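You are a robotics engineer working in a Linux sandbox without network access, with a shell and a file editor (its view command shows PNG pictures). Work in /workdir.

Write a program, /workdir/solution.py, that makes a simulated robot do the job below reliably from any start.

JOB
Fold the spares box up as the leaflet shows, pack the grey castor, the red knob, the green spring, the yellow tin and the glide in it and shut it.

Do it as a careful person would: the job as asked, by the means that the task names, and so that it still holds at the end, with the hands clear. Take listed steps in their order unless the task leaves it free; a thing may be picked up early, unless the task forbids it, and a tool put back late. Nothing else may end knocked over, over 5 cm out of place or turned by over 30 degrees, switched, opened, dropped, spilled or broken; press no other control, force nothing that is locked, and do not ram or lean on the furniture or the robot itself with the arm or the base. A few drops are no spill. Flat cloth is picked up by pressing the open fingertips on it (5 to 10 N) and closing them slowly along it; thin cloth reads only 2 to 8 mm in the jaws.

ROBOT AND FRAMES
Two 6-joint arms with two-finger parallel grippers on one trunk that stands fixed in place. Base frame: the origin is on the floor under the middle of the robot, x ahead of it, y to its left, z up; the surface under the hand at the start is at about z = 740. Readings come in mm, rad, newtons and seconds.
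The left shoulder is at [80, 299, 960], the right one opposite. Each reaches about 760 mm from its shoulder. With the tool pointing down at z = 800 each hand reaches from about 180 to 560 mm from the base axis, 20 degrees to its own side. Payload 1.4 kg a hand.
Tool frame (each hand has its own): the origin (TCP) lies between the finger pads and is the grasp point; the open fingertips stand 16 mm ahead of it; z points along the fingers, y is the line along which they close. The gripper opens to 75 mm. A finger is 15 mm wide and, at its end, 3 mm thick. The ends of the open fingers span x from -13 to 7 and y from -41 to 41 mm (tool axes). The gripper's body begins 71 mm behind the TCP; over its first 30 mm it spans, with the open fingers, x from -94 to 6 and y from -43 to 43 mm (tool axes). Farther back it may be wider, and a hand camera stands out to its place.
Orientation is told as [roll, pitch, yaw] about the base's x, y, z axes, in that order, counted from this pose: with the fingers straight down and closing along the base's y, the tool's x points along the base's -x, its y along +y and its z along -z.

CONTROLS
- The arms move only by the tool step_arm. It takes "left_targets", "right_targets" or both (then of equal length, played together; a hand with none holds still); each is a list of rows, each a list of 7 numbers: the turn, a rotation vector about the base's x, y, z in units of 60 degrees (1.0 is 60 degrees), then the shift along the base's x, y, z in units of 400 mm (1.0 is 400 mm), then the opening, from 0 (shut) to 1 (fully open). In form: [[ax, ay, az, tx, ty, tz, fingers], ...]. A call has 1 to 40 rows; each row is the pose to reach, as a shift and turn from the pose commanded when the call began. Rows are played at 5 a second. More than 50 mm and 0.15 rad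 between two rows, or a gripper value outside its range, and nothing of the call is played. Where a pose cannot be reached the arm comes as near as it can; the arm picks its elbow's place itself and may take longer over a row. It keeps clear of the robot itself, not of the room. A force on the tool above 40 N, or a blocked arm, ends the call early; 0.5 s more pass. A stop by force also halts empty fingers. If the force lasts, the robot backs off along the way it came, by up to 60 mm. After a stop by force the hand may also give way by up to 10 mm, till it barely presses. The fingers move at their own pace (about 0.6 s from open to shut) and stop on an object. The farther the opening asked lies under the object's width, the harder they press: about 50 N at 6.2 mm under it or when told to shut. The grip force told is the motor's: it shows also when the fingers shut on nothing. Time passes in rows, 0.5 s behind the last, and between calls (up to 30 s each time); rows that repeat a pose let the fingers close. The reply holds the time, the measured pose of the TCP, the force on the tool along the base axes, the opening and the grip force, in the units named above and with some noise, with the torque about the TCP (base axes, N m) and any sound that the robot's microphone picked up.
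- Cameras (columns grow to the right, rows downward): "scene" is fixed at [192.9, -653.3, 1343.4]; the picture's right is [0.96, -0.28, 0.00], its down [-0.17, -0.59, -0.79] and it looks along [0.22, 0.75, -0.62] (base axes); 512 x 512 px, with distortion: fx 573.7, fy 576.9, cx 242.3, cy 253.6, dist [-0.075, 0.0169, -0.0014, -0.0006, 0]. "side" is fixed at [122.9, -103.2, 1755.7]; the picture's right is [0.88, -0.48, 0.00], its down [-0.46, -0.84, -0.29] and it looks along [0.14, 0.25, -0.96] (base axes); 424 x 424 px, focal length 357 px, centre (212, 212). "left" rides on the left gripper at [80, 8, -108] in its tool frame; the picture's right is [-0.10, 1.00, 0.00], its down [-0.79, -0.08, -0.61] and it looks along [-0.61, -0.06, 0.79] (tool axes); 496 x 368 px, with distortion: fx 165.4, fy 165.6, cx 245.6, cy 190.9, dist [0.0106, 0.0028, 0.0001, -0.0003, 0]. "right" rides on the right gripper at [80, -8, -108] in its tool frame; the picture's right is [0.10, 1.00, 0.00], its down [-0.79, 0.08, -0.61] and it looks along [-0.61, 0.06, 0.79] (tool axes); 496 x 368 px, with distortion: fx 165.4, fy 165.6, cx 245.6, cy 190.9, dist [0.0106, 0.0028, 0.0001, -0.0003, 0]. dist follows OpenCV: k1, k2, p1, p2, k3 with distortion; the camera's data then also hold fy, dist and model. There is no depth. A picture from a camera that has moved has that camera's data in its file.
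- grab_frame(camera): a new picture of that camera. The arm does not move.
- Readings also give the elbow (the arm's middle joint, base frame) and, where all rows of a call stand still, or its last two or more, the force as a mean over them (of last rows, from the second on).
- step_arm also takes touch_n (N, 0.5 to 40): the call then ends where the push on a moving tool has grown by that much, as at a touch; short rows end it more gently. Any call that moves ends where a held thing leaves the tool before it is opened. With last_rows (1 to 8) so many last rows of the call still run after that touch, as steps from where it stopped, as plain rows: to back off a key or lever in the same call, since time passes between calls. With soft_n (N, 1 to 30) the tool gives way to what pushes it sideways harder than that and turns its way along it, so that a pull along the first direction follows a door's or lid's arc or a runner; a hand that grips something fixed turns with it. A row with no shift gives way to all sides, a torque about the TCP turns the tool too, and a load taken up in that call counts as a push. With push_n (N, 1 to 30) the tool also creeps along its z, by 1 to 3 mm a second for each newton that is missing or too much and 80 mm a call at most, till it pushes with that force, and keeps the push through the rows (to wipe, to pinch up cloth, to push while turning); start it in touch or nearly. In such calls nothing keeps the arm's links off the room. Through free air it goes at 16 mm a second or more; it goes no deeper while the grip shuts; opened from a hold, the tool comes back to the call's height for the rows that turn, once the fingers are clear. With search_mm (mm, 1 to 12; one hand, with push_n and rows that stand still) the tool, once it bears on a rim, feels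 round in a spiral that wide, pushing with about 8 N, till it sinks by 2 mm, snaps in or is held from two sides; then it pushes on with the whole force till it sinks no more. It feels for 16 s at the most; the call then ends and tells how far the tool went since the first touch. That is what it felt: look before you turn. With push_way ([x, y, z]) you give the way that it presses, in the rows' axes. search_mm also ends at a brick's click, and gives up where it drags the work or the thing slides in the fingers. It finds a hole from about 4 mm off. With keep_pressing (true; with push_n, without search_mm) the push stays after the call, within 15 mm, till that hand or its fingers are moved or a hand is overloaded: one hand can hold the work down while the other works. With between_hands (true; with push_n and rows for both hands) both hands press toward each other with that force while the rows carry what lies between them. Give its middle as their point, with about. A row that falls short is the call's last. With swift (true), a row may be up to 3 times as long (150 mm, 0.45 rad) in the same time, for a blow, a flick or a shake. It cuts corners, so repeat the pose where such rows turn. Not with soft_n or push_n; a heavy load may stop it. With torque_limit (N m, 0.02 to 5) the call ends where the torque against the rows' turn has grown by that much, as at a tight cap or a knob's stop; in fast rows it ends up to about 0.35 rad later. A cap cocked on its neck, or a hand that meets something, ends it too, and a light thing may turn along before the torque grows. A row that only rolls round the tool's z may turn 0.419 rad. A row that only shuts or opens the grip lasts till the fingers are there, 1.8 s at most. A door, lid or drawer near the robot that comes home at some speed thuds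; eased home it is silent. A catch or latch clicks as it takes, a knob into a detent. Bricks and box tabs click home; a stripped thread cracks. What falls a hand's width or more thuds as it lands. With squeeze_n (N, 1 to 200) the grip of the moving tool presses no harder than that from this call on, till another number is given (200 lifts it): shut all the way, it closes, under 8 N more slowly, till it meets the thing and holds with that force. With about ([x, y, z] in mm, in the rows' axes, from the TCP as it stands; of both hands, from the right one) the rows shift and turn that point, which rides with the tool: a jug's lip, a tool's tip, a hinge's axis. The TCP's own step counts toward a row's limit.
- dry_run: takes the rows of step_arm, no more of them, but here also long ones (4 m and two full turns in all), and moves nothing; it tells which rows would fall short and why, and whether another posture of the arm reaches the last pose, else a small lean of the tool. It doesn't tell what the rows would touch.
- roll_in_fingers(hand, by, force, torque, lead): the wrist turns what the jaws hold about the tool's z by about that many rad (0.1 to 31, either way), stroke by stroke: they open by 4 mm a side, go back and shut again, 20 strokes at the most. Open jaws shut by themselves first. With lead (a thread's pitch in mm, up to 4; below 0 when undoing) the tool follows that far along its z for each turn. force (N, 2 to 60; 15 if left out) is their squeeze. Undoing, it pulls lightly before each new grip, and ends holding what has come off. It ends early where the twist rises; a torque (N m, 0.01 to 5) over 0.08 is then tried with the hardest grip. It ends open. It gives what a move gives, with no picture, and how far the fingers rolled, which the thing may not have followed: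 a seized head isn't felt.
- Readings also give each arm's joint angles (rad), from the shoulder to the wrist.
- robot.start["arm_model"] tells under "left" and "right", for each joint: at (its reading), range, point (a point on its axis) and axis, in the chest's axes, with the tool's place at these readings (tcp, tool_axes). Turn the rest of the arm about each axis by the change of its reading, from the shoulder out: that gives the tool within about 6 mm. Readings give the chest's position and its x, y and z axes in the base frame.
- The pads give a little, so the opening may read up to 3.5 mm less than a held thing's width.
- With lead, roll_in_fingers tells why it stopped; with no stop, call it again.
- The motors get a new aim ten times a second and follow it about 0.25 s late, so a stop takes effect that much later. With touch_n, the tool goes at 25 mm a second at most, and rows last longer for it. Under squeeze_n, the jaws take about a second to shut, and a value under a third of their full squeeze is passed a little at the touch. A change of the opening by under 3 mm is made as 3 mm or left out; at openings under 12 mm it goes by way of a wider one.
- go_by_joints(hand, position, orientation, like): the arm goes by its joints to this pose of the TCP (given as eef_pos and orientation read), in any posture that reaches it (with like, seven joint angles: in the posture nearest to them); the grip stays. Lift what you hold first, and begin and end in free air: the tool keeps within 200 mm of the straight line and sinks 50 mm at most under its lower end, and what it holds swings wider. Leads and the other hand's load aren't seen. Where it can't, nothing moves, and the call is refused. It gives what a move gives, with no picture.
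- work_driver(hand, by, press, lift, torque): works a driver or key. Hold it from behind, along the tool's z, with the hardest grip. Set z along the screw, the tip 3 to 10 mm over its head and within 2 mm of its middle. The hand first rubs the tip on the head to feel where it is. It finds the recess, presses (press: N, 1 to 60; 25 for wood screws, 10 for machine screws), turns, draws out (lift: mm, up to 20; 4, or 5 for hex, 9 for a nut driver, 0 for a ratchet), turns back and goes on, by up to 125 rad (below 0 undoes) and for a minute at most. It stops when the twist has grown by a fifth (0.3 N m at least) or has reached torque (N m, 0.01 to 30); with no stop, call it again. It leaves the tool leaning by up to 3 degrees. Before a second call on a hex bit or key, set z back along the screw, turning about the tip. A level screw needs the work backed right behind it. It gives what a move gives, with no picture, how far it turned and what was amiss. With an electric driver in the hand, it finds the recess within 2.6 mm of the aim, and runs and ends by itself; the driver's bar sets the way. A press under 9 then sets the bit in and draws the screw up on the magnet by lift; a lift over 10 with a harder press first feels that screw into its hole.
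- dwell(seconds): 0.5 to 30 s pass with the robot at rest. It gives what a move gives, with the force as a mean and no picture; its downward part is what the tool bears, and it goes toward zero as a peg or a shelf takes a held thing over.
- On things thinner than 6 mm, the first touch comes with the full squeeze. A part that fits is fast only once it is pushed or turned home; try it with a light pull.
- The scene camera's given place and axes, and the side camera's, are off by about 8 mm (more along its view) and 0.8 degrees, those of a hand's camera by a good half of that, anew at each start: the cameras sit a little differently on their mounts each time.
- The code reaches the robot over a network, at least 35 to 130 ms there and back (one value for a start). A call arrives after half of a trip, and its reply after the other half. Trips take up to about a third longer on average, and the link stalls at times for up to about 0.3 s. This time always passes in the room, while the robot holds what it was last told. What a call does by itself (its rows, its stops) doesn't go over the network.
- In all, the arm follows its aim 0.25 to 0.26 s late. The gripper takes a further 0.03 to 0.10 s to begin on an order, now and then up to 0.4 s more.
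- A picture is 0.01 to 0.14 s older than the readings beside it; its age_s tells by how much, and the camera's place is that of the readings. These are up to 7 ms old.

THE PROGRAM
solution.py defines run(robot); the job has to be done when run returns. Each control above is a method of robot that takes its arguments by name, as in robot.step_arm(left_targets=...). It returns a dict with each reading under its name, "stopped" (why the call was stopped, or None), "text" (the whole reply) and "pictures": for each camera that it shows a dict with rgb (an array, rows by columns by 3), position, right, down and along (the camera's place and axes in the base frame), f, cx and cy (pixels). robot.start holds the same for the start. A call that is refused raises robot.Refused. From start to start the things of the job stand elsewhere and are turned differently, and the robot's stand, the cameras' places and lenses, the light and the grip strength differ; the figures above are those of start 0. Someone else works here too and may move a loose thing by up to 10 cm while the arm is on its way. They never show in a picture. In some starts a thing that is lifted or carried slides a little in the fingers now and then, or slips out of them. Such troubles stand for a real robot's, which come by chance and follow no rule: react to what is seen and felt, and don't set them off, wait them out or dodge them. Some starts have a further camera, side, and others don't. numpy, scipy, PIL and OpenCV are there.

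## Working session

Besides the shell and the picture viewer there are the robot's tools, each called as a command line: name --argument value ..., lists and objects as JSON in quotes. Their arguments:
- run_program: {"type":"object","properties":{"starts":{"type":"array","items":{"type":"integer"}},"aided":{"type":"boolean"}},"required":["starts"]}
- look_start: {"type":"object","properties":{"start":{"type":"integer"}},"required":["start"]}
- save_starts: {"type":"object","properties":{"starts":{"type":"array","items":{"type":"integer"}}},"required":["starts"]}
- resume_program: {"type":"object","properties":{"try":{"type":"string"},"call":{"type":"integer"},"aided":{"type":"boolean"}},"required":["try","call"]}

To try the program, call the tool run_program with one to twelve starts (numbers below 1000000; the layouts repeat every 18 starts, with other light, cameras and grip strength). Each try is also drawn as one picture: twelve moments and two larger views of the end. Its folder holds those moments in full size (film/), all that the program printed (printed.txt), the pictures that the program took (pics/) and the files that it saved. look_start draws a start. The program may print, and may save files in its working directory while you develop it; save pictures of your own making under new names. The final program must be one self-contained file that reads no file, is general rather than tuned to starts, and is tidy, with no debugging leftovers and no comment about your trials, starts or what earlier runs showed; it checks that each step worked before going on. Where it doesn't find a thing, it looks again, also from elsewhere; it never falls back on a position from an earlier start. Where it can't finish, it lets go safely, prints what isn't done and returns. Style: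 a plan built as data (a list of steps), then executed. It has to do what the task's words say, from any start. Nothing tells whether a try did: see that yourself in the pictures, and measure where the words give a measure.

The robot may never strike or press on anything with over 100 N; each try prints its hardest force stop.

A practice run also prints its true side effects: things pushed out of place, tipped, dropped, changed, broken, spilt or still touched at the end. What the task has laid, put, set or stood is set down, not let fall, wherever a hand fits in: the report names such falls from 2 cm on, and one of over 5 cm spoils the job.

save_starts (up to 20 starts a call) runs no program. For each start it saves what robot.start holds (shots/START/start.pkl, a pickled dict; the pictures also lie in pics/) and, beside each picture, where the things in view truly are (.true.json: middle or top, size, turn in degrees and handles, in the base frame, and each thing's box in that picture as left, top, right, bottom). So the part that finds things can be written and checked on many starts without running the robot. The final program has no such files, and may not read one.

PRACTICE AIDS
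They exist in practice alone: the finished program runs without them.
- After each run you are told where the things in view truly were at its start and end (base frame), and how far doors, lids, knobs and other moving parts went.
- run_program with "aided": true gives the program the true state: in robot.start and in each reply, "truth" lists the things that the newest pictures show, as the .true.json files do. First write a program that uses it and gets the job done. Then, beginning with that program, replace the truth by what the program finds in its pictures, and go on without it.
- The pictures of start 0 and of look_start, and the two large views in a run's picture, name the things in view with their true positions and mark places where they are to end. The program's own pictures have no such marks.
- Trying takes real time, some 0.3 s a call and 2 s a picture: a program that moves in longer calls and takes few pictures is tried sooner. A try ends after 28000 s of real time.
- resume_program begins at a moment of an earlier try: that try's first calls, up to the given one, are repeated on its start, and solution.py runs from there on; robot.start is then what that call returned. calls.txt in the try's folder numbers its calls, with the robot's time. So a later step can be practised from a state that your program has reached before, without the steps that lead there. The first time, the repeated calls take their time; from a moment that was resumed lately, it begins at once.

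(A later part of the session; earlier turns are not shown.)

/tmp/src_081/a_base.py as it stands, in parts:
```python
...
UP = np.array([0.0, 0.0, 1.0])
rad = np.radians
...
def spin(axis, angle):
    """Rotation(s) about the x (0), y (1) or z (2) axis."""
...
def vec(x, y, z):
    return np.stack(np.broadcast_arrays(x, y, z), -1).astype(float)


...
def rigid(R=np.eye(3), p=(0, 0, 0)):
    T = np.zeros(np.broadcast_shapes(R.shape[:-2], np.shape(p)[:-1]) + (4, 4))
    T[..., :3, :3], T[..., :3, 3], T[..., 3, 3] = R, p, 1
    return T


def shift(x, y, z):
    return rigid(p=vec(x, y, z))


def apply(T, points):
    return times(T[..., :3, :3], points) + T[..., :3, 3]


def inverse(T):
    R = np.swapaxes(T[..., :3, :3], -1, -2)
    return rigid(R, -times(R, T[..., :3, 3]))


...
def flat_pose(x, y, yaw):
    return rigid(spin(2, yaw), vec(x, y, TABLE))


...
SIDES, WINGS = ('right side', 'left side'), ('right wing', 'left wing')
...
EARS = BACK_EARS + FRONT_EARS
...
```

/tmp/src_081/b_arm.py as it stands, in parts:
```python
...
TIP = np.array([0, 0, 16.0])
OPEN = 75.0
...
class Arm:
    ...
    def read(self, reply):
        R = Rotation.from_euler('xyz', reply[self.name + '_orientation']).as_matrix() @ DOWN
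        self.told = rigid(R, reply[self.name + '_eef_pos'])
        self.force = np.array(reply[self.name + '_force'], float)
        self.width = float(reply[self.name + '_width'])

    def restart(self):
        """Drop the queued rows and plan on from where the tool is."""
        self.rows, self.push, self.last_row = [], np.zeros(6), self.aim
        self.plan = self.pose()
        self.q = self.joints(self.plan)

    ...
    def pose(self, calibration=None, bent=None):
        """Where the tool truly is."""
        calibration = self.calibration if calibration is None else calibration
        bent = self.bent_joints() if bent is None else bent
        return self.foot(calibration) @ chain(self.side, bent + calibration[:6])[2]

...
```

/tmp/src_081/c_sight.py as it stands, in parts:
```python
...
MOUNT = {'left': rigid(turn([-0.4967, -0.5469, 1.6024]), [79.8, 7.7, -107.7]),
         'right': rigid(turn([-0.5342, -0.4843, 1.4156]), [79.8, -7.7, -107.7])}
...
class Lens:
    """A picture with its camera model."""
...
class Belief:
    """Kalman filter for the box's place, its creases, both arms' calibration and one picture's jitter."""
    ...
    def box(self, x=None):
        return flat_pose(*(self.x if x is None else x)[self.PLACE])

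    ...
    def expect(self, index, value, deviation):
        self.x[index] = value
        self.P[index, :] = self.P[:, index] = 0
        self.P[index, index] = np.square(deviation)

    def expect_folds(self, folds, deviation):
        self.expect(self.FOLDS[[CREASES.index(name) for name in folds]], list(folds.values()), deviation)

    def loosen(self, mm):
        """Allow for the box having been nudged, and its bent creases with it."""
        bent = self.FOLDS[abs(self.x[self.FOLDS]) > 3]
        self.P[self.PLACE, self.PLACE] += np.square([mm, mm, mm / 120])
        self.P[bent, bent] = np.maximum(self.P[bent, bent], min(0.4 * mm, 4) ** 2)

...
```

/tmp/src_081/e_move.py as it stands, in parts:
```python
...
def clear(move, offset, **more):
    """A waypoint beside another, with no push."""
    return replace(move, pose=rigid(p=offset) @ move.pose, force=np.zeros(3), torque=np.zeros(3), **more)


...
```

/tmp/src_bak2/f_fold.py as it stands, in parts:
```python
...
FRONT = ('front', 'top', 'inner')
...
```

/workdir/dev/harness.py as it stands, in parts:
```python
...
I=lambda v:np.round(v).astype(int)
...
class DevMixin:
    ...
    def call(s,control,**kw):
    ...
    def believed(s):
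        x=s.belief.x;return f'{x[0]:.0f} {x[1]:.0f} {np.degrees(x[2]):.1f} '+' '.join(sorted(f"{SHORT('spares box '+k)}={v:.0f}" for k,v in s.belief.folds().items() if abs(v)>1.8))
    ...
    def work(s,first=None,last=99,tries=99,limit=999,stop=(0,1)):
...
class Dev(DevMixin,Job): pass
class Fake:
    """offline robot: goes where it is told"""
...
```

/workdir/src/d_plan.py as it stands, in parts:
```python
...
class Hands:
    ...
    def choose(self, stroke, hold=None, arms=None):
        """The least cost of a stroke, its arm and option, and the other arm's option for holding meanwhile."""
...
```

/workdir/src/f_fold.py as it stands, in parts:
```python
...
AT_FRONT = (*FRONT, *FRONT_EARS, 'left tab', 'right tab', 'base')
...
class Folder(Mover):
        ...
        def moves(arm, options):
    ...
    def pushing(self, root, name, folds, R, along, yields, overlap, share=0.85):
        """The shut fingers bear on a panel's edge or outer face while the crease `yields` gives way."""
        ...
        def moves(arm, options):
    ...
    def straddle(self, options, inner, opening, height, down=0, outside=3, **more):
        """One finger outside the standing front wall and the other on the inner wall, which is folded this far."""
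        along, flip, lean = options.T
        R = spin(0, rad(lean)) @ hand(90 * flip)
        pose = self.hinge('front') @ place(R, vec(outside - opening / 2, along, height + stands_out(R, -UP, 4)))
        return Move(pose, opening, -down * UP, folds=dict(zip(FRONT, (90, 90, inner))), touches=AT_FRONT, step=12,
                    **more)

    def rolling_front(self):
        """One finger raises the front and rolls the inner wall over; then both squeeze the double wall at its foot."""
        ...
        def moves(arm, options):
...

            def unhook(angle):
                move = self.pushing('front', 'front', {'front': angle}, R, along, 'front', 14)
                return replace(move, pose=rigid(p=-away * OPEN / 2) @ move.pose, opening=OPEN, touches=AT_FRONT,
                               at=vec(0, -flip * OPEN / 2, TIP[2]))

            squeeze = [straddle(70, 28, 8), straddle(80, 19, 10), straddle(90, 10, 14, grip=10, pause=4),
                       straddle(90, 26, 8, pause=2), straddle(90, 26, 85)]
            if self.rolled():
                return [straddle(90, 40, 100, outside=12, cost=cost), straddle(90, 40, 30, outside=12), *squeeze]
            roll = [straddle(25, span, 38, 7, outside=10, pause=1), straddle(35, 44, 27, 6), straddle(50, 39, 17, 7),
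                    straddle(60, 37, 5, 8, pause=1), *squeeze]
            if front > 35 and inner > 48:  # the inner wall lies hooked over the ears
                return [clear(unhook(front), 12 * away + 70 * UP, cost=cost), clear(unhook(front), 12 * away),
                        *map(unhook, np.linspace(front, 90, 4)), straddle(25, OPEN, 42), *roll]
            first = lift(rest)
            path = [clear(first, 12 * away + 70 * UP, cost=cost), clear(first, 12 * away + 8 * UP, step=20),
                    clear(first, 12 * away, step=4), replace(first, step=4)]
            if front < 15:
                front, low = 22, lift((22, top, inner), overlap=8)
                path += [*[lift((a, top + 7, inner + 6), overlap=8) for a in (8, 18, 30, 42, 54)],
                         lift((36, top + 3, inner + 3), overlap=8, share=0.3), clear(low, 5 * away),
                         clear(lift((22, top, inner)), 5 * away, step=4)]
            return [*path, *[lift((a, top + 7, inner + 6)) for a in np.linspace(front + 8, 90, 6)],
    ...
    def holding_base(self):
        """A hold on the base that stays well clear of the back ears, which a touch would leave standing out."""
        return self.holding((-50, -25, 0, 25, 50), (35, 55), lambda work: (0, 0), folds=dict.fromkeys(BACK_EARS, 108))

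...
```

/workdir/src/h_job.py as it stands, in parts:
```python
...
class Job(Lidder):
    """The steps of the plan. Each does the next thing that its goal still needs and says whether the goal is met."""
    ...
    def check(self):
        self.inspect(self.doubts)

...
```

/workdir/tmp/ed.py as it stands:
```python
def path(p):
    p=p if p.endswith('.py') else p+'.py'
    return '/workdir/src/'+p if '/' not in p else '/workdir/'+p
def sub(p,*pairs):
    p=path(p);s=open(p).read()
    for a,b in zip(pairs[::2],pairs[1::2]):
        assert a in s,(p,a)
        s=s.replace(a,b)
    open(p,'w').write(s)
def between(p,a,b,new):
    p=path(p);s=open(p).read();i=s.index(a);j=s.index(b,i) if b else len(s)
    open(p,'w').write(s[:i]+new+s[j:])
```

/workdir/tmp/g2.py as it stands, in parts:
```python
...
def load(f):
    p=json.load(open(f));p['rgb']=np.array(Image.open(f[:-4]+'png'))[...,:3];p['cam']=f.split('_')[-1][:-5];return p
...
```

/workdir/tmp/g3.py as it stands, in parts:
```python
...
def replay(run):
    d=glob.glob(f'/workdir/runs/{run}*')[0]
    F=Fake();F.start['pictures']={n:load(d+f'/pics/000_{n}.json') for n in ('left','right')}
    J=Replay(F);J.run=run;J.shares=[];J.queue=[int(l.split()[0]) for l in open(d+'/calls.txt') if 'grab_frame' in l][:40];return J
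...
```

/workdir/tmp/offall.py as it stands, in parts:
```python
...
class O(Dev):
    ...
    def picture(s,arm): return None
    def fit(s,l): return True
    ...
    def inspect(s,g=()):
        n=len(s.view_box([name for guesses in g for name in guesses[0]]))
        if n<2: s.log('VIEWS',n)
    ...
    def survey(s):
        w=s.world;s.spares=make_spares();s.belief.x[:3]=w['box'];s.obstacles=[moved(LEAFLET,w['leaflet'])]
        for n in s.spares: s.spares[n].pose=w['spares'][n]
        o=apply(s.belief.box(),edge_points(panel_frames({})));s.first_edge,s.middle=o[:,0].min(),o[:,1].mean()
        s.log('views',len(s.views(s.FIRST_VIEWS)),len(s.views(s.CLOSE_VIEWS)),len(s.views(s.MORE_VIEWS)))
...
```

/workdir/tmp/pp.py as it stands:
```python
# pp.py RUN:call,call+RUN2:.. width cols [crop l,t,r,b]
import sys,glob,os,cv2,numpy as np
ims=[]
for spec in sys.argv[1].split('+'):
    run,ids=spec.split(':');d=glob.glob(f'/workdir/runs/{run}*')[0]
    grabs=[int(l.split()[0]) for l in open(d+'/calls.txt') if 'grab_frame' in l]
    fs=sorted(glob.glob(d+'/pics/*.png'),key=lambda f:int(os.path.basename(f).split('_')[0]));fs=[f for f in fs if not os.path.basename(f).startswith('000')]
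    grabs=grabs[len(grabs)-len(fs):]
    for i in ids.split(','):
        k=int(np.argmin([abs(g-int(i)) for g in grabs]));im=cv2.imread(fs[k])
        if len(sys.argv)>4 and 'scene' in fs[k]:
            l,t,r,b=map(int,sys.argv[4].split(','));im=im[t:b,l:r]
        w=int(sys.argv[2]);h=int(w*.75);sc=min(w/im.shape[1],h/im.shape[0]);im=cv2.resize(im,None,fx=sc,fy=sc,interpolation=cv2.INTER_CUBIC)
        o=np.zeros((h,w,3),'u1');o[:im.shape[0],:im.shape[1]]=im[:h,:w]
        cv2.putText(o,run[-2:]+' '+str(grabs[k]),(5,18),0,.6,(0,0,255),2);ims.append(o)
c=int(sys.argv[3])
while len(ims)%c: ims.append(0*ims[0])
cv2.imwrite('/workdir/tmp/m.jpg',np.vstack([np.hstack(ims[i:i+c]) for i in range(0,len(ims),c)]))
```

View /workdir/tmp/m.jpg

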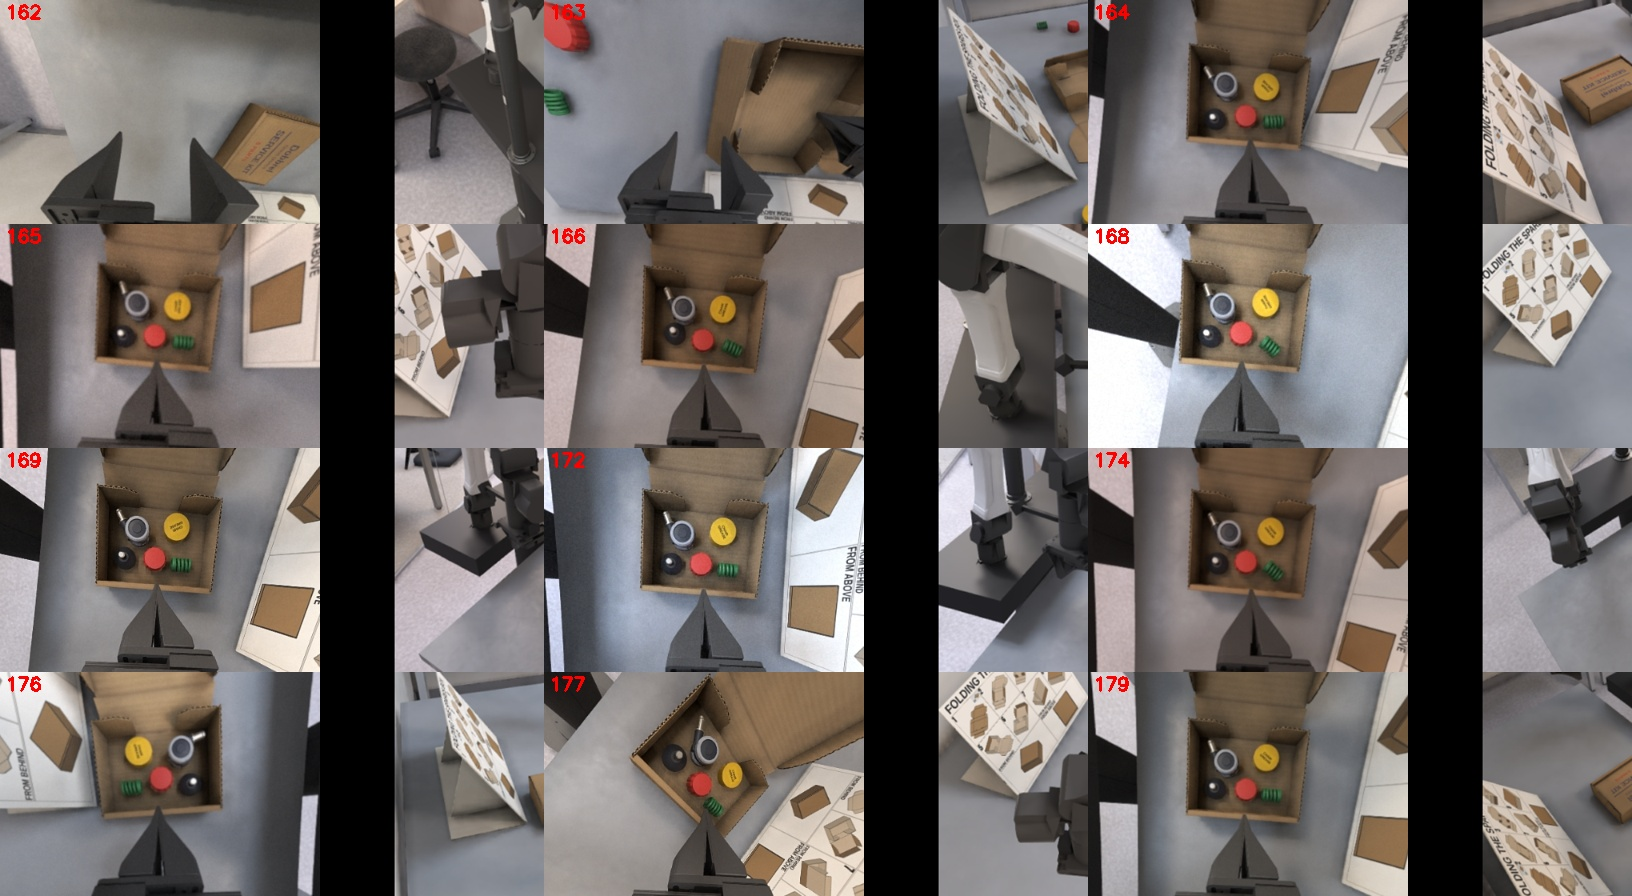

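View /workdir/runs/084_start163/film.png

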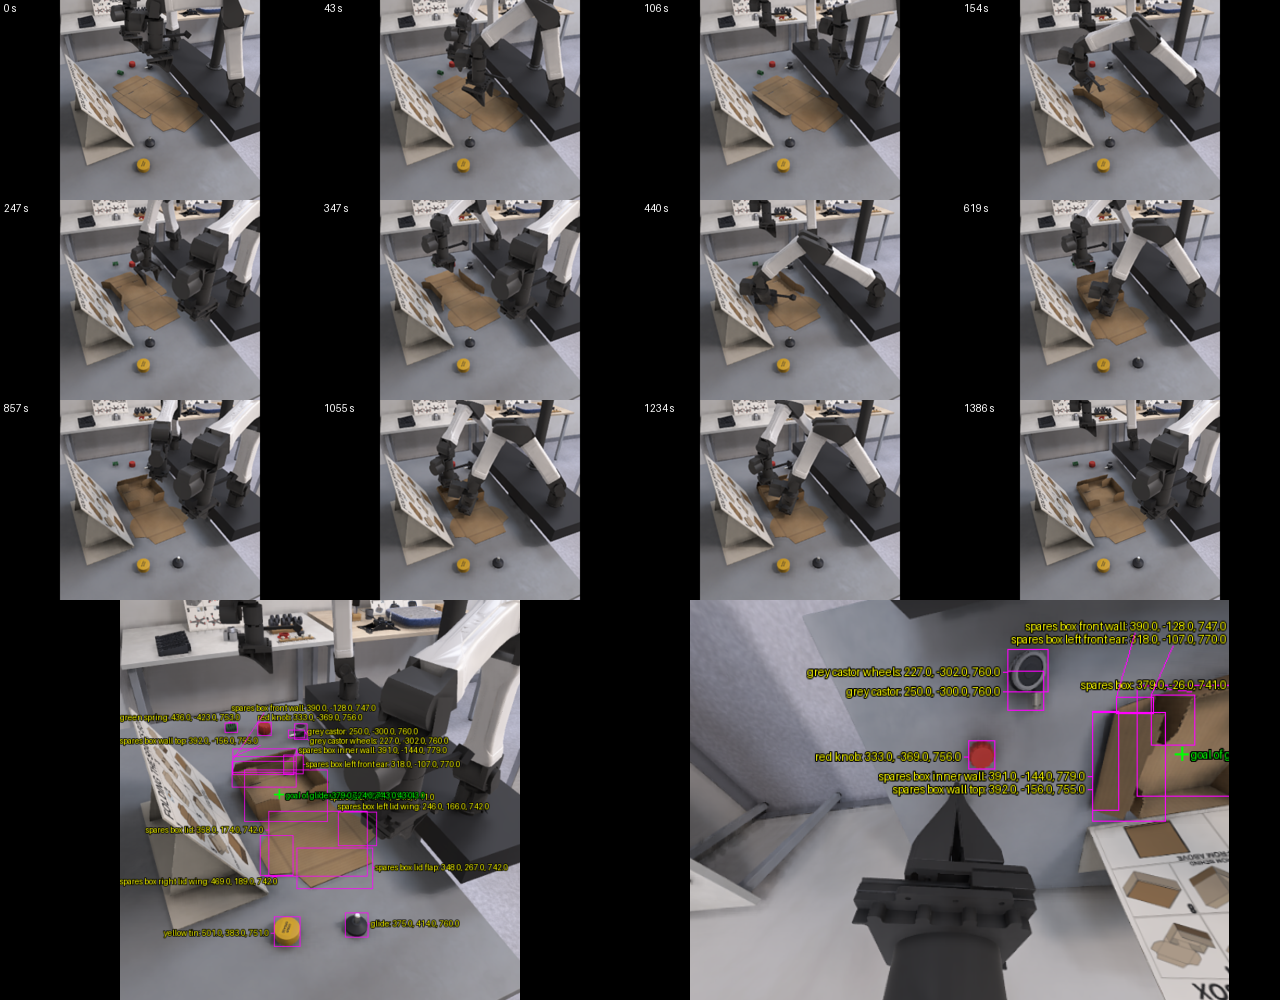

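```bash
cd /workdir; awk '{printf "%s:%s%s ", $1,$2,($4=="grab_frame"?"G":"")}' runs/084_start163/calls.txt | cut -c1750-2500; python3 tmp/pp.py 084_start163:222,226,230,252,256,260,263,265,269,300,303,310 496 4; ls runs/084_start163/film
```

```text
478.8 187:479.7 188:483.8 189:483.9G 190:487.6 191:496.0 192:500.2 193:502.0 194:510.2 195:515.8 196:515.8G 197:517.2 198:517.3G 199:520.0 200:522.6 201:524.6 202:526.2 203:533.4 204:533.4G 205:536.8 206:539.4 207:539.5G 208:541.5 209:546.6 210:546.6G 211:551.3 212:554.7 213:556.9 214:556.9G 215:567.3 216:571.1 217:571.2G 218:574.0 219:575.0 220:582.4 221:582.4G 222:587.0 223:595.3 224:599.5 225:601.3 226:603.8 227:603.9G 228:606.7 229:607.6 230:610.1 231:610.2G 232:619.0 233:621.4 234:623.2 235:624.1 236:626.0 237:628.2 238:629.8 239:630.7 240:631.7 241:632.7 242:634.3 243:636.7 244:638.1 245:640.1 246:643.6 247:649.0 248:649.1G 249:653.1 250:655.1 251:656.7 252:656.8G 253:660.7 254:662.7 255:665.1 256:665.2G 257:669.2 258:671.1 259:673.7 2
00_0s.png
01_43s.png
02_106s.png
03_154s.png
04_247s.png
05_347s.png
06_440s.png
07_619s.png
08_857s.png
09_1055s.png
10_1234s.png
11_1386s.png
```

View /workdir/tmp/m.jpg

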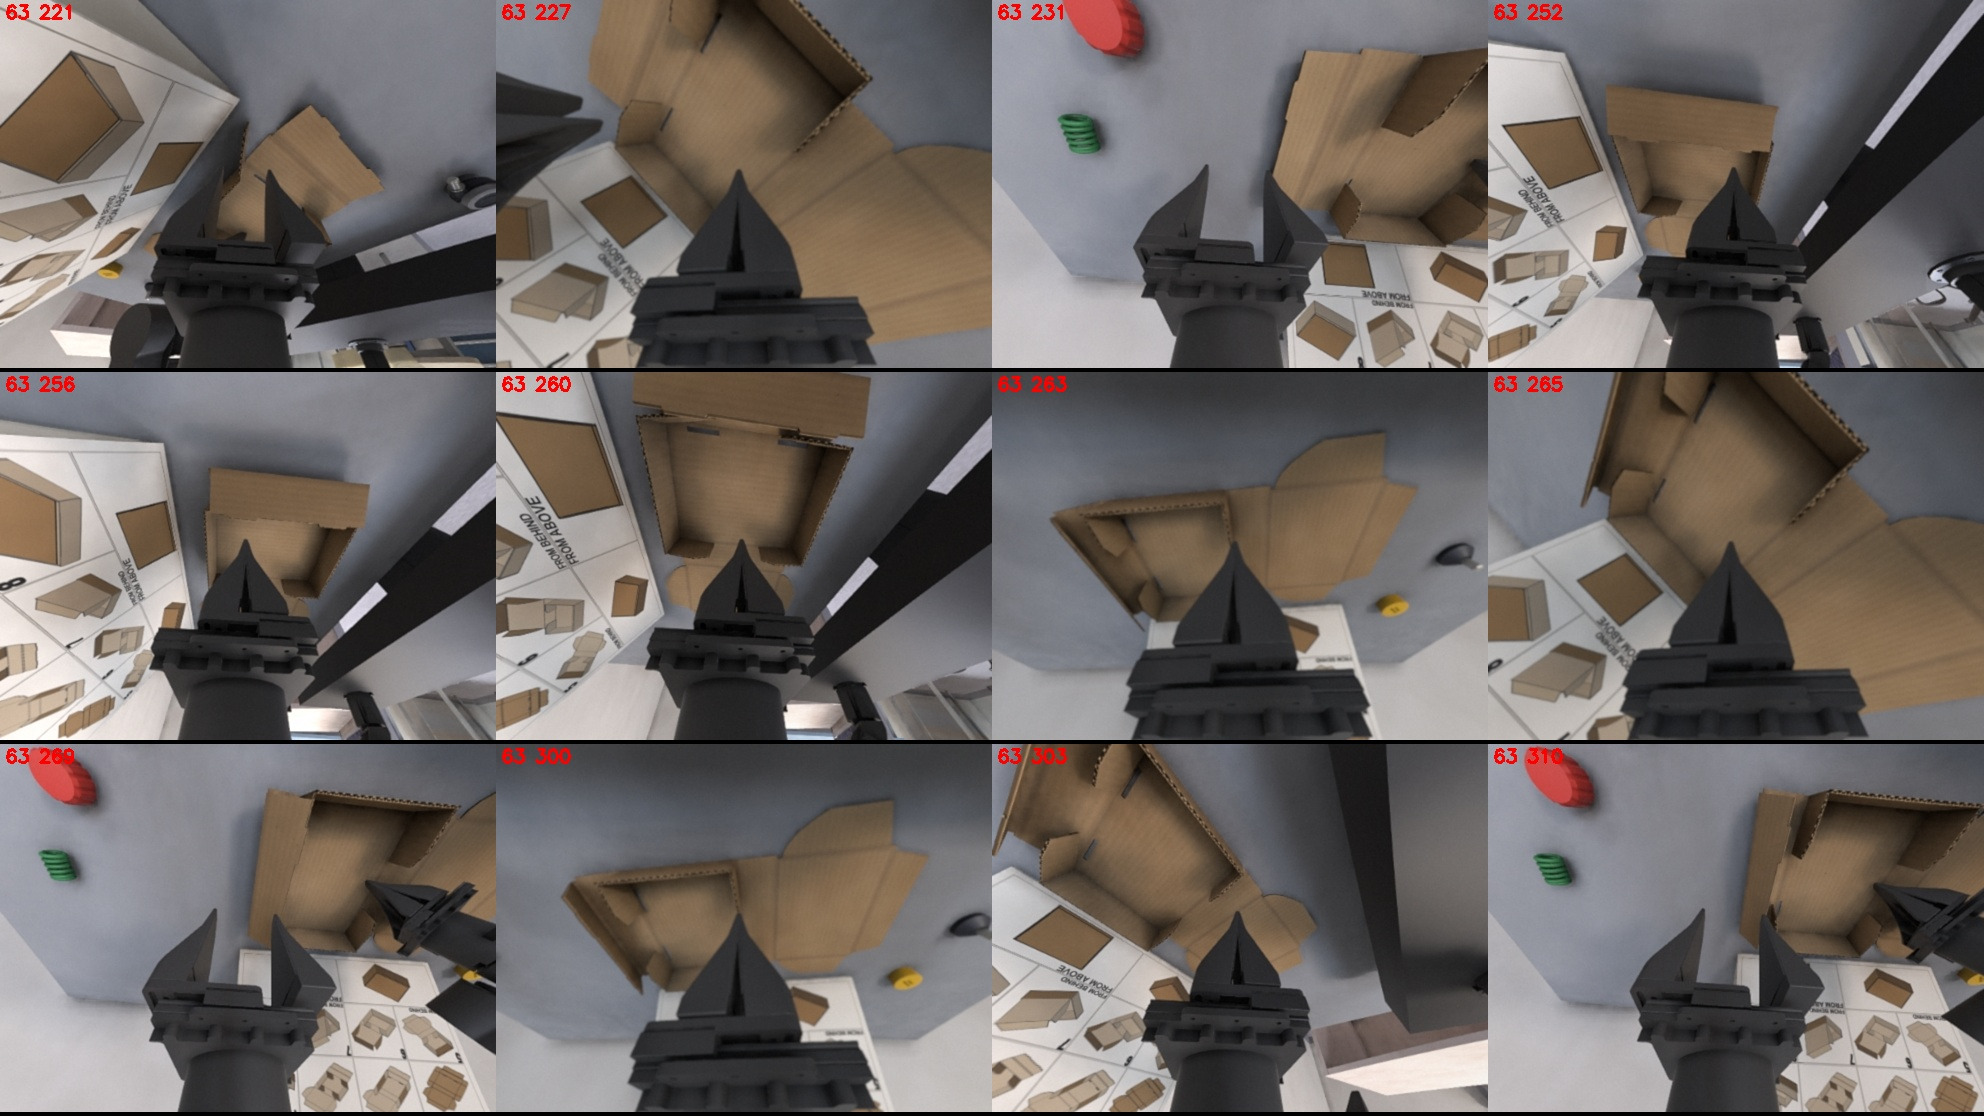

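```bash
mkdir -p /tmp/w163; cd /tmp/w163; export OMP_NUM_THREADS=1 OPENBLAS_NUM_THREADS=1; sed -n 84,100p /workdir/src/f_fold.py; cat > r.py <<'E'
import sys;sys.path.insert(0,'/workdir/tmp')
from g3 import *
from offall import O
J=replay('084_start163');J.seek=lambda *a:0
J.survey()
for n,p in zip(J.spares,[(227,-302,0),(333,-369,0),(436,-423,0),(501,383,0),(375,414,0)]): J.spares[n].pose=flat_pose(*p)
def lens(c):
    p=picture(J.run,c);arm=[a for a in J.arms if a.name==p['cam']][0];arm.told=Lens(p,1,arm).pose@inverse(MOUNT[arm.name]);arm.width=0;J.queue=[c];return J.picture(arm)
J.belief.expect(Belief.PLACE,[380,-26,rad(6)],[8,8,.05])
J.belief.expect_folds({n:87 for n in SIDES+EARS}|{'top':8,'inner':5},4)
for c in (227,231): print(c,J.fit([lens(c)]),J.shares[-1],J.believed())
d={k:v for k,v in J.__dict__.items() if k not in ('robot','seek','queue','run')};pickle.dump(d,open('j.pkl','wb'))
doubts=[[dict(zip(FRONT,(front,*b))) for front in range(0,60,8) for b in ((8,5),(22,8),(36,14),(46,32),(68,32),(55,64))]+[dict.fromkeys(FRONT,90)]]
for a,b,more in ((260,263,(265,269)),(300,303,(306,310)),(340,343,(346,350))):
    J.belief.expect_folds(dict.fromkeys(FRONT,90),2);J.belief.loosen(4)
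    J.view_box=lambda cr:[lens(a),lens(b)]
    Job.inspect(J,doubts);print(a,b,J.shares[-1],J.believed())
    for c in more: print(c,J.fit([lens(c)]),J.shares[-1],J.believed())
E
time python3 r.py
```

```text
    def pushing(self, root, name, folds, R, along, yields, overlap, share=0.85):
        """The shut fingers bear on a panel's edge or outer face while the crease `yields` gives way."""
        F, frames = self.hinge(root), panel_frames(self.belief.folds() | folds)
        to_root = inverse(frames[PANELS[root].parent] @ crease_frame(root))
        panel, crease = (to_root @ frames[n] @ crease_frame(n) for n in (name, yields))
        angle = (np.degrees(np.arctan2(panel[2, 0], panel[0, 0])) + 90) % 360 - 90
        edge = apply(panel, [PANELS[name].width, 0, -HALF])
        way, normal = outward(np.maximum(angle, 90 + np.degrees(np.arcsin(R[..., 0, 2]))))
        depth = min(overlap, edge[2] + 1) if angle < 90 else overlap
        tip = edge - depth * way + stands_out(R, -normal)[..., None] * normal + vec(0, along, 0)
        lever = edge - overlap * outward(angle)[0] * (angle > 85) - crease[:3, 3]
        slope = (np.degrees(np.arctan2(lever[2], lever[0])) + 90) % 360 - 90
        radial, across = outward(slope)
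        need = share * crease_moment(yields, folds[yields] + 3, self.belief.folds()[yields]) / np.linalg.norm(lever)
        slant = np.clip(90 + overhang(R) - slope - 22, 0, 62)
        force = -need * (across + np.tan(rad(slant))[..., None] * radial)
        return Move(F @ place(R, tip), 0, times(F[:3, :3], force), folds=folds, touches=(name,), step=12)
227 True 0.85 384 -18 7.0 Lbe=88 Lfe=87 Lside=88 Rbe=87 Rfe=85 Rside=86 inner=7 top=10
231 True 0.73 383 -18 6.8 Lbe=88 Lfe=87 Lside=88 Rbe=87 Rfe=85 Rside=86 inner=7 top=11
260 263 0.92 380 -22 5.6 Lbe=88 Lfe=87 Lside=88 Rbe=88 Rfe=84 Rside=86 front=34 inner=33 top=68
265 True 0.91 381 -23 5.6 Lbe=89 Lfe=88 Lside=88 Rbe=88 Rfe=84 Rside=86 front=34 inner=33 top=68
269 True 0.83 380 -22 5.6 Lbe=89 Lfe=87 Lside=88 Rbe=89 Rfe=84 Rside=86 front=35 inner=33 top=67
300 303 0.79 380 -22 5.7 Lbe=89 Lfe=88 Lside=88 Rbe=90 Rfe=82 Rside=87 front=23 inner=33 top=69
306 True 0.76 379 -25 5.5 Lbe=89 Lfe=87 Lside=88 Rbe=90 Rfe=82 Rside=86 front=22 inner=33 top=69
310 True 0.7 379 -24 5.6 Lbe=89 Lfe=87 Lside=89 Rbe=90 Rfe=82 Rside=86 front=22 inner=33 top=69
340 343 0.8 380 -23 5.7 Lbe=90 Lfe=87 Lside=89 Rbe=90 Rfe=80 Rside=87 front=24 inner=33 top=69
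346 True 0.77 380 -23 5.7 Lbe=90 Lfe=87 Lside=88 Rbe=90 Rfe=80 Rside=87 front=23 inner=33 top=69
350 True 0.69 379 -23 5.6 Lbe=90 Lfe=87 Lside=88 Rbe=90 Rfe=81 Rside=87 front=24 inner=33 top=69
real	0m11.738s
user	0m10.738s
sys	0m0.510s
```

```bash
cd /workdir/tmp; export OMP_NUM_THREADS=1 OPENBLAS_NUM_THREADS=1; cp -r /workdir/src /tmp/src_084; cat > p2.py <<'E'
from ed import *
sub('f_fold',"""            def unhook(angle):
                move = self.pushing('front', 'front', {'front': angle}, R, along, 'front', 14)
                return replace(move, pose=rigid(p=-away * OPEN / 2) @ move.pose, opening=OPEN, touches=AT_FRONT,
                               at=vec(0, -flip * OPEN / 2, TIP[2]))
""","""            def prop(angle, opening=OPEN):
                move = self.pushing('front', 'front', {'front': angle}, spin(1, rad(25)) @ R, along, 'front', 14)
                return replace(move, pose=move.pose @ shift(0, flip * opening / 2, 0), opening=opening,
                               touches=AT_FRONT, at=vec(0, -flip * opening / 2, TIP[2]))
""")
sub('f_fold',"""            if front > 35 and inner > 48:  # the inner wall lies hooked over the ears
                return [clear(unhook(front), 12 * away + 70 * UP, cost=cost), clear(unhook(front), 12 * away),
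                        *map(unhook, np.linspace(front, 90, 4)), straddle(25, OPEN, 42), *roll]
""","""            if top + inner > 85:  # a push on the inner wall would fold it against the ears, so the front is pushed
                return [clear(prop(front), 16 * away + 70 * UP, cost=cost), clear(prop(front), 16 * away),
                        *map(prop, np.linspace(front, 90, 7)), replace(prop(90, span), pause=2), *roll]
""")
E
python3 p2.py; cd /tmp/w163; cat > c.py <<'E'
import sys;sys.path.insert(0,'/workdir/tmp')
from offall import *
d=pickle.load(open('j.pkl','rb'));J=O(Fake());J.__dict__.update(d);J.quiet=False
for f in ((34,68,33),(34,32,70),(12,32,80),(22,69,33),(48,55,64)):
    J.belief.expect_folds(dict(zip(FRONT,f)),2);t=time.time();c,ch=J.choose(J.rolling_front(),J.holding_base());print(f,c,ch and (ch[0].name,ch[1],ch[2]),round(time.time()-t,1))
J.belief.expect_folds(dict(zip(FRONT,(34,32,70))),2);c,ch=J.choose(J.rolling_front(),J.holding_base())
for m in J.rolling_front().moves(ch[0],ch[1]):
    T=inverse(J.belief.box())@m.pose;print([I(apply(T,[0,s*m.opening/2,16])) for s in (1,-1)],I(J.belief.box()[:3,:3].T@m.force))
E
python3 c.py; cat > /workdir/solution.py <<'E'
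import sys; sys.path.insert(0,'/workdir/dev')
from harness import *
@brief
def run(robot):
    J=Dev.__new__(Dev);J.__dict__=pickle.load(open('/tmp/w163/j.pkl','rb'));J.robot=robot;J.quiet=False;J.echo=False;J.calls=263
    J.surveyed=True
    r=J.call('dwell',seconds=0.5)
    for a in J.arms: a.read(r);a.aim=a.told;a.settled=0;a.heading=np.zeros(6);a.opening=0;a.restart()
    J.belief.expect(Belief.PLACE,[380,-22,rad(5.6)],[4,4,.03]);J.belief.expect_folds(dict(zip(FRONT,(34,68,33))),4)
    J.check();J.check()
    J.work(first=4,last=4,tries=2)
E
```

```text
(34, 68, 33) 1.2235671502813714 ('right', array([0., 1., 0.]), array([  0.,  55.,  45.,   0., -28.])) 0.4
(34, 32, 70) 1.2235671502813714 ('right', array([0., 1., 0.]), array([  0.,  55.,  45.,   0., -28.])) 0.4
(12, 32, 80) 1.2375647388333613 ('right', array([0., 1., 0.]), array([  0.,  55.,  45.,   0., -28.])) 0.4
(22, 69, 33) 1.2254180502082392 ('right', array([0., 1., 0.]), array([  0.,  55.,  45.,   0., -28.])) 0.4
(48, 55, 64) 1.2234771072425386 ('right', array([0., 1., 0.]), array([  0.,  55.,  45.,   0., -28.])) 0.3
[array([  0, -69, 116]), array([   0, -137,   85])] [0 0 0]
[array([  0, -69,  46]), array([   0, -137,   15])] [0 0 0]
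[array([  0, -53,  46]), array([   0, -121,   15])] [0 1 0]
[array([  0, -48,  53]), array([   0, -116,   21])] [0 2 1]
[array([  0, -42,  59]), array([   0, -110,   27])] [0 4 2]
[array([  0, -34,  64]), array([   0, -102,   32])] [0 5 2]
[array([  0, -27,  68]), array([  0, -95,  36])] [0 7 3]
[array([  0, -19,  71]), array([  0, -87,  39])] [0 8 1]
[array([  0, -13,  72]), array([  0, -81,  41])] [ 0 11  0]
[array([  0, -34,  62]), array([  0, -81,  41])] [ 0 11  0]
[array([  0, -35,  39]), array([  0, -86,  39])] [ 0  0 -7]
[array([  0, -36,  28]), array([  0, -80,  28])] [ 0  0 -6]
[array([  0, -41,  18]), array([  0, -80,  18])] [ 0  0 -7]
[array([  0, -42,   6]), array([  0, -80,   6])] [ 0  0 -8]
[array([  0, -51,   9]), array([  0, -79,   9])] [0 0 0]
[array([  0, -60,  11]), array([  0, -80,  11])] [0 0 0]
[array([  0, -70,  15]), array([  0, -80,  15])] [0 0 0]
[array([  0, -54,   9]), array([  0, -80,   9])] [0 0 0]
[array([  0, -54,  86]), array([  0, -80,  86])] [0 0 0]
```

```bash
cd /workdir; ls -la; cat solution.py | head -80; ls runs | tail -20; ls -la /tmp/solution_0*.py
```

```text
total 48
drwxr-xr-x   9 agent agent  4096 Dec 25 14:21 .
drwxr-xr-x  22 root  root   4096 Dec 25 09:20 ..
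drwxr-xr-x   3 agent agent  4096 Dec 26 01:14 dev
drwxr-xr-x   2 agent agent  4096 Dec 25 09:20 pics
drwxr-xr-x 219 agent agent 12288 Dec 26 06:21 runs
drwxr-xr-x  20 agent agent  4096 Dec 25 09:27 shots
-rw-r--r--   1 agent agent   551 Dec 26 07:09 solution.py
drwxr-xr-x   3 agent agent  4096 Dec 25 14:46 src
drwxr-xr-x   3 agent agent  4096 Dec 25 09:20 start0
drwxr-xr-x   2 agent agent  4096 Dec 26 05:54 tmp
import sys; sys.path.insert(0,'/workdir/dev')
from harness import *
@brief
def run(robot):
    J=Dev.__new__(Dev);J.__dict__=pickle.load(open('/tmp/w163/j.pkl','rb'));J.robot=robot;J.quiet=False;J.echo=False;J.calls=263
    J.surveyed=True
    r=J.call('dwell',seconds=0.5)
    for a in J.arms: a.read(r);a.aim=a.told;a.settled=0;a.heading=np.zeros(6);a.opening=0;a.restart()
    J.belief.expect(Belief.PLACE,[380,-22,rad(5.6)],[4,4,.03]);J.belief.expect_folds(dict(zip(FRONT,(34,68,33))),4)
    J.check();J.check()
    J.work(first=4,last=4,tries=2)
082_start2004
082_start3011
082_start4014
082_start5014
082_start6006
083_start144
083_start158
083_start6006
084_start162
084_start163
084_start164
084_start165
084_start166
084_start168
084_start169
084_start172
084_start174
084_start176
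084_start177
084_start179
-rw-r--r-- 1 agent agent 129914 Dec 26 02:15 /tmp/solution_075.py
-rw-r--r-- 1 agent agent 129914 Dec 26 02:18 /tmp/solution_075_check.py
-rw-r--r-- 1 agent agent 131969 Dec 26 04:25 /tmp/solution_081.py
-rw-r--r-- 1 agent agent 132428 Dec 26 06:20 /tmp/solution_084.py
```

resume_program --try "084_start163" --call 263 --aided true

```text
start 163: the program ran to its end; ended at 880 s after 103 calls; force stops 1, the hardest at 40 N; side effects: none; picture: runs/085_start163/film.png
truly, at the start (base frame, mm): spares box middle [343.0, -37.0, 741.0], turned 25.0 degrees; grey castor middle [250.0, -300.0, 760.0], turned -85.0 degrees; spares box inside top [343.0, -35.0, 743.0], turned 25.0 degrees; red knob middle [333.0, -369.0, 756.0], turned -13.0 degrees; green spring middle [431.0, -293.0, 753.0], turned -141.0 degrees; yellow tin middle [501.0, 383.0, 751.0], turned 53.0 degrees; glide middle [441.0, 288.0, 760.0], turned -144.0 degrees; spares box left front ear middle [274.0, -181.0, 741.0], turned to -0.0 degrees (shut 90.0, open 0.0); spares box inner wall middle [411.0, -184.0, 741.0], turned to -0.0 degrees (shut 90.0, open 0.0); spares box wall top middle [399.0, -158.0, 741.0], turned to -0.0 degrees (shut 90.0, open 0.0); grey castor wheels middle [227.0, -302.0, 760.0], turned to -0.0 degrees (shut 0.0, open 360.0); spares box front wall middle [386.0, -130.0, 741.0], turned to -0.0 degrees (shut 90.0, open 0.0); spares box back wall middle [300.0, 57.0, 741.0], turned to -0.0 degrees (shut 90.0, open 0.0); spares box lid middle [260.0, 146.0, 741.0], turned to 0.0 degrees (shut 90.0, open 0.0); spares box left side middle [231.0, -88.0, 741.0], turned to 0.0 degrees (shut 90.0, open 0.0); spares box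 right lid wing middle [360.0, 196.0, 741.0], turned to 0.0 degrees (shut 90.0, open 0.0)
truly, at the end (base frame, mm): spares box middle [279.0, -133.0, 742.0], turned 12.0 degrees; grey castor middle [250.0, -307.0, 760.0], turned -78.0 degrees; spares box inside top [278.0, -131.0, 743.0], turned 12.0 degrees; red knob middle [333.0, -369.0, 756.0], turned -13.0 degrees; green spring middle [436.0, -423.0, 753.0], turned -91.0 degrees; yellow tin middle [501.0, 383.0, 751.0], turned 53.0 degrees; glide middle [375.0, 414.0, 760.0], turned -16.0 degrees; grey castor wheels middle [228.0, -312.0, 760.0], turned to 1.1 degrees (shut 0.0, open 360.0); spares box wall top middle [303.0, -241.0, 787.0], turned to 17.8 degrees (shut 90.0, open 0.0); spares box inner wall middle [298.0, -220.0, 802.0], turned to 80.8 degrees (shut 90.0, open 0.0); spares box left front ear middle [228.0, -221.0, 769.0], turned to 87.7 degrees (shut 90.0, open 0.0); spares box front wall middle [299.0, -224.0, 763.0], turned to 52.1 degrees (shut 90.0, open 0.0); spares box right front ear middle [364.0, -193.0, 771.0], turned to 83.6 degrees (shut 90.0, open 0.0); spares box left side middle [183.0, -154.0, 768.0], turned to 87.2 degrees (shut 90.0, open 0.0); spares box lid flap middle [215.0, 154.0, 752.0], turned to 0.4 degrees (shut 90.0, open 0.0); spares box right side middle [376.0, -112.0, 768.0], turned to 84.4 degrees (shut 90.0, open 0.0)
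truly, parts that move: spares box left front ear turns from 90 (shut) to 0 (open) degrees: -0 at the start, -39.7 to 161.9 on the way, 87.7 at the end; spares box inner wall turns from 90 (shut) to 0 (open) degrees: -0 at the start, -0 to 132.7 on the way, 80.8 at the end; spares box wall top turns from 90 (shut) to 0 (open) degrees: -0 at the start, -1 to 59.5 on the way, 17.8 at the end; grey castor wheels turns from 0 (shut) to 360 (open) degrees: -0 at the start, -0 to 1.1 on the way, 1.1 at the end; spares box front wall turns from 90 (shut) to 0 (open) degrees: -0 at the start, -0.1 to 90.7 on the way, 52.1 at the end; spares box back wall turns from 90 (shut) to 0 (open) degrees: -0 at the start, -3.8 to 11.6 on the way, -0.1 at the end; spares box lid turns from 90 (shut) to 0 (open) degrees: 0 at the start, -0.2 to 3.6 on the way, 3.6 at the end; spares box left side turns from 90 (shut) to 0 (open) degrees: 0 at the start, 0 to 151.3 on the way, 87.2 at the end
failed at 4 raise the front and roll the inner wall in till its tabs click
```

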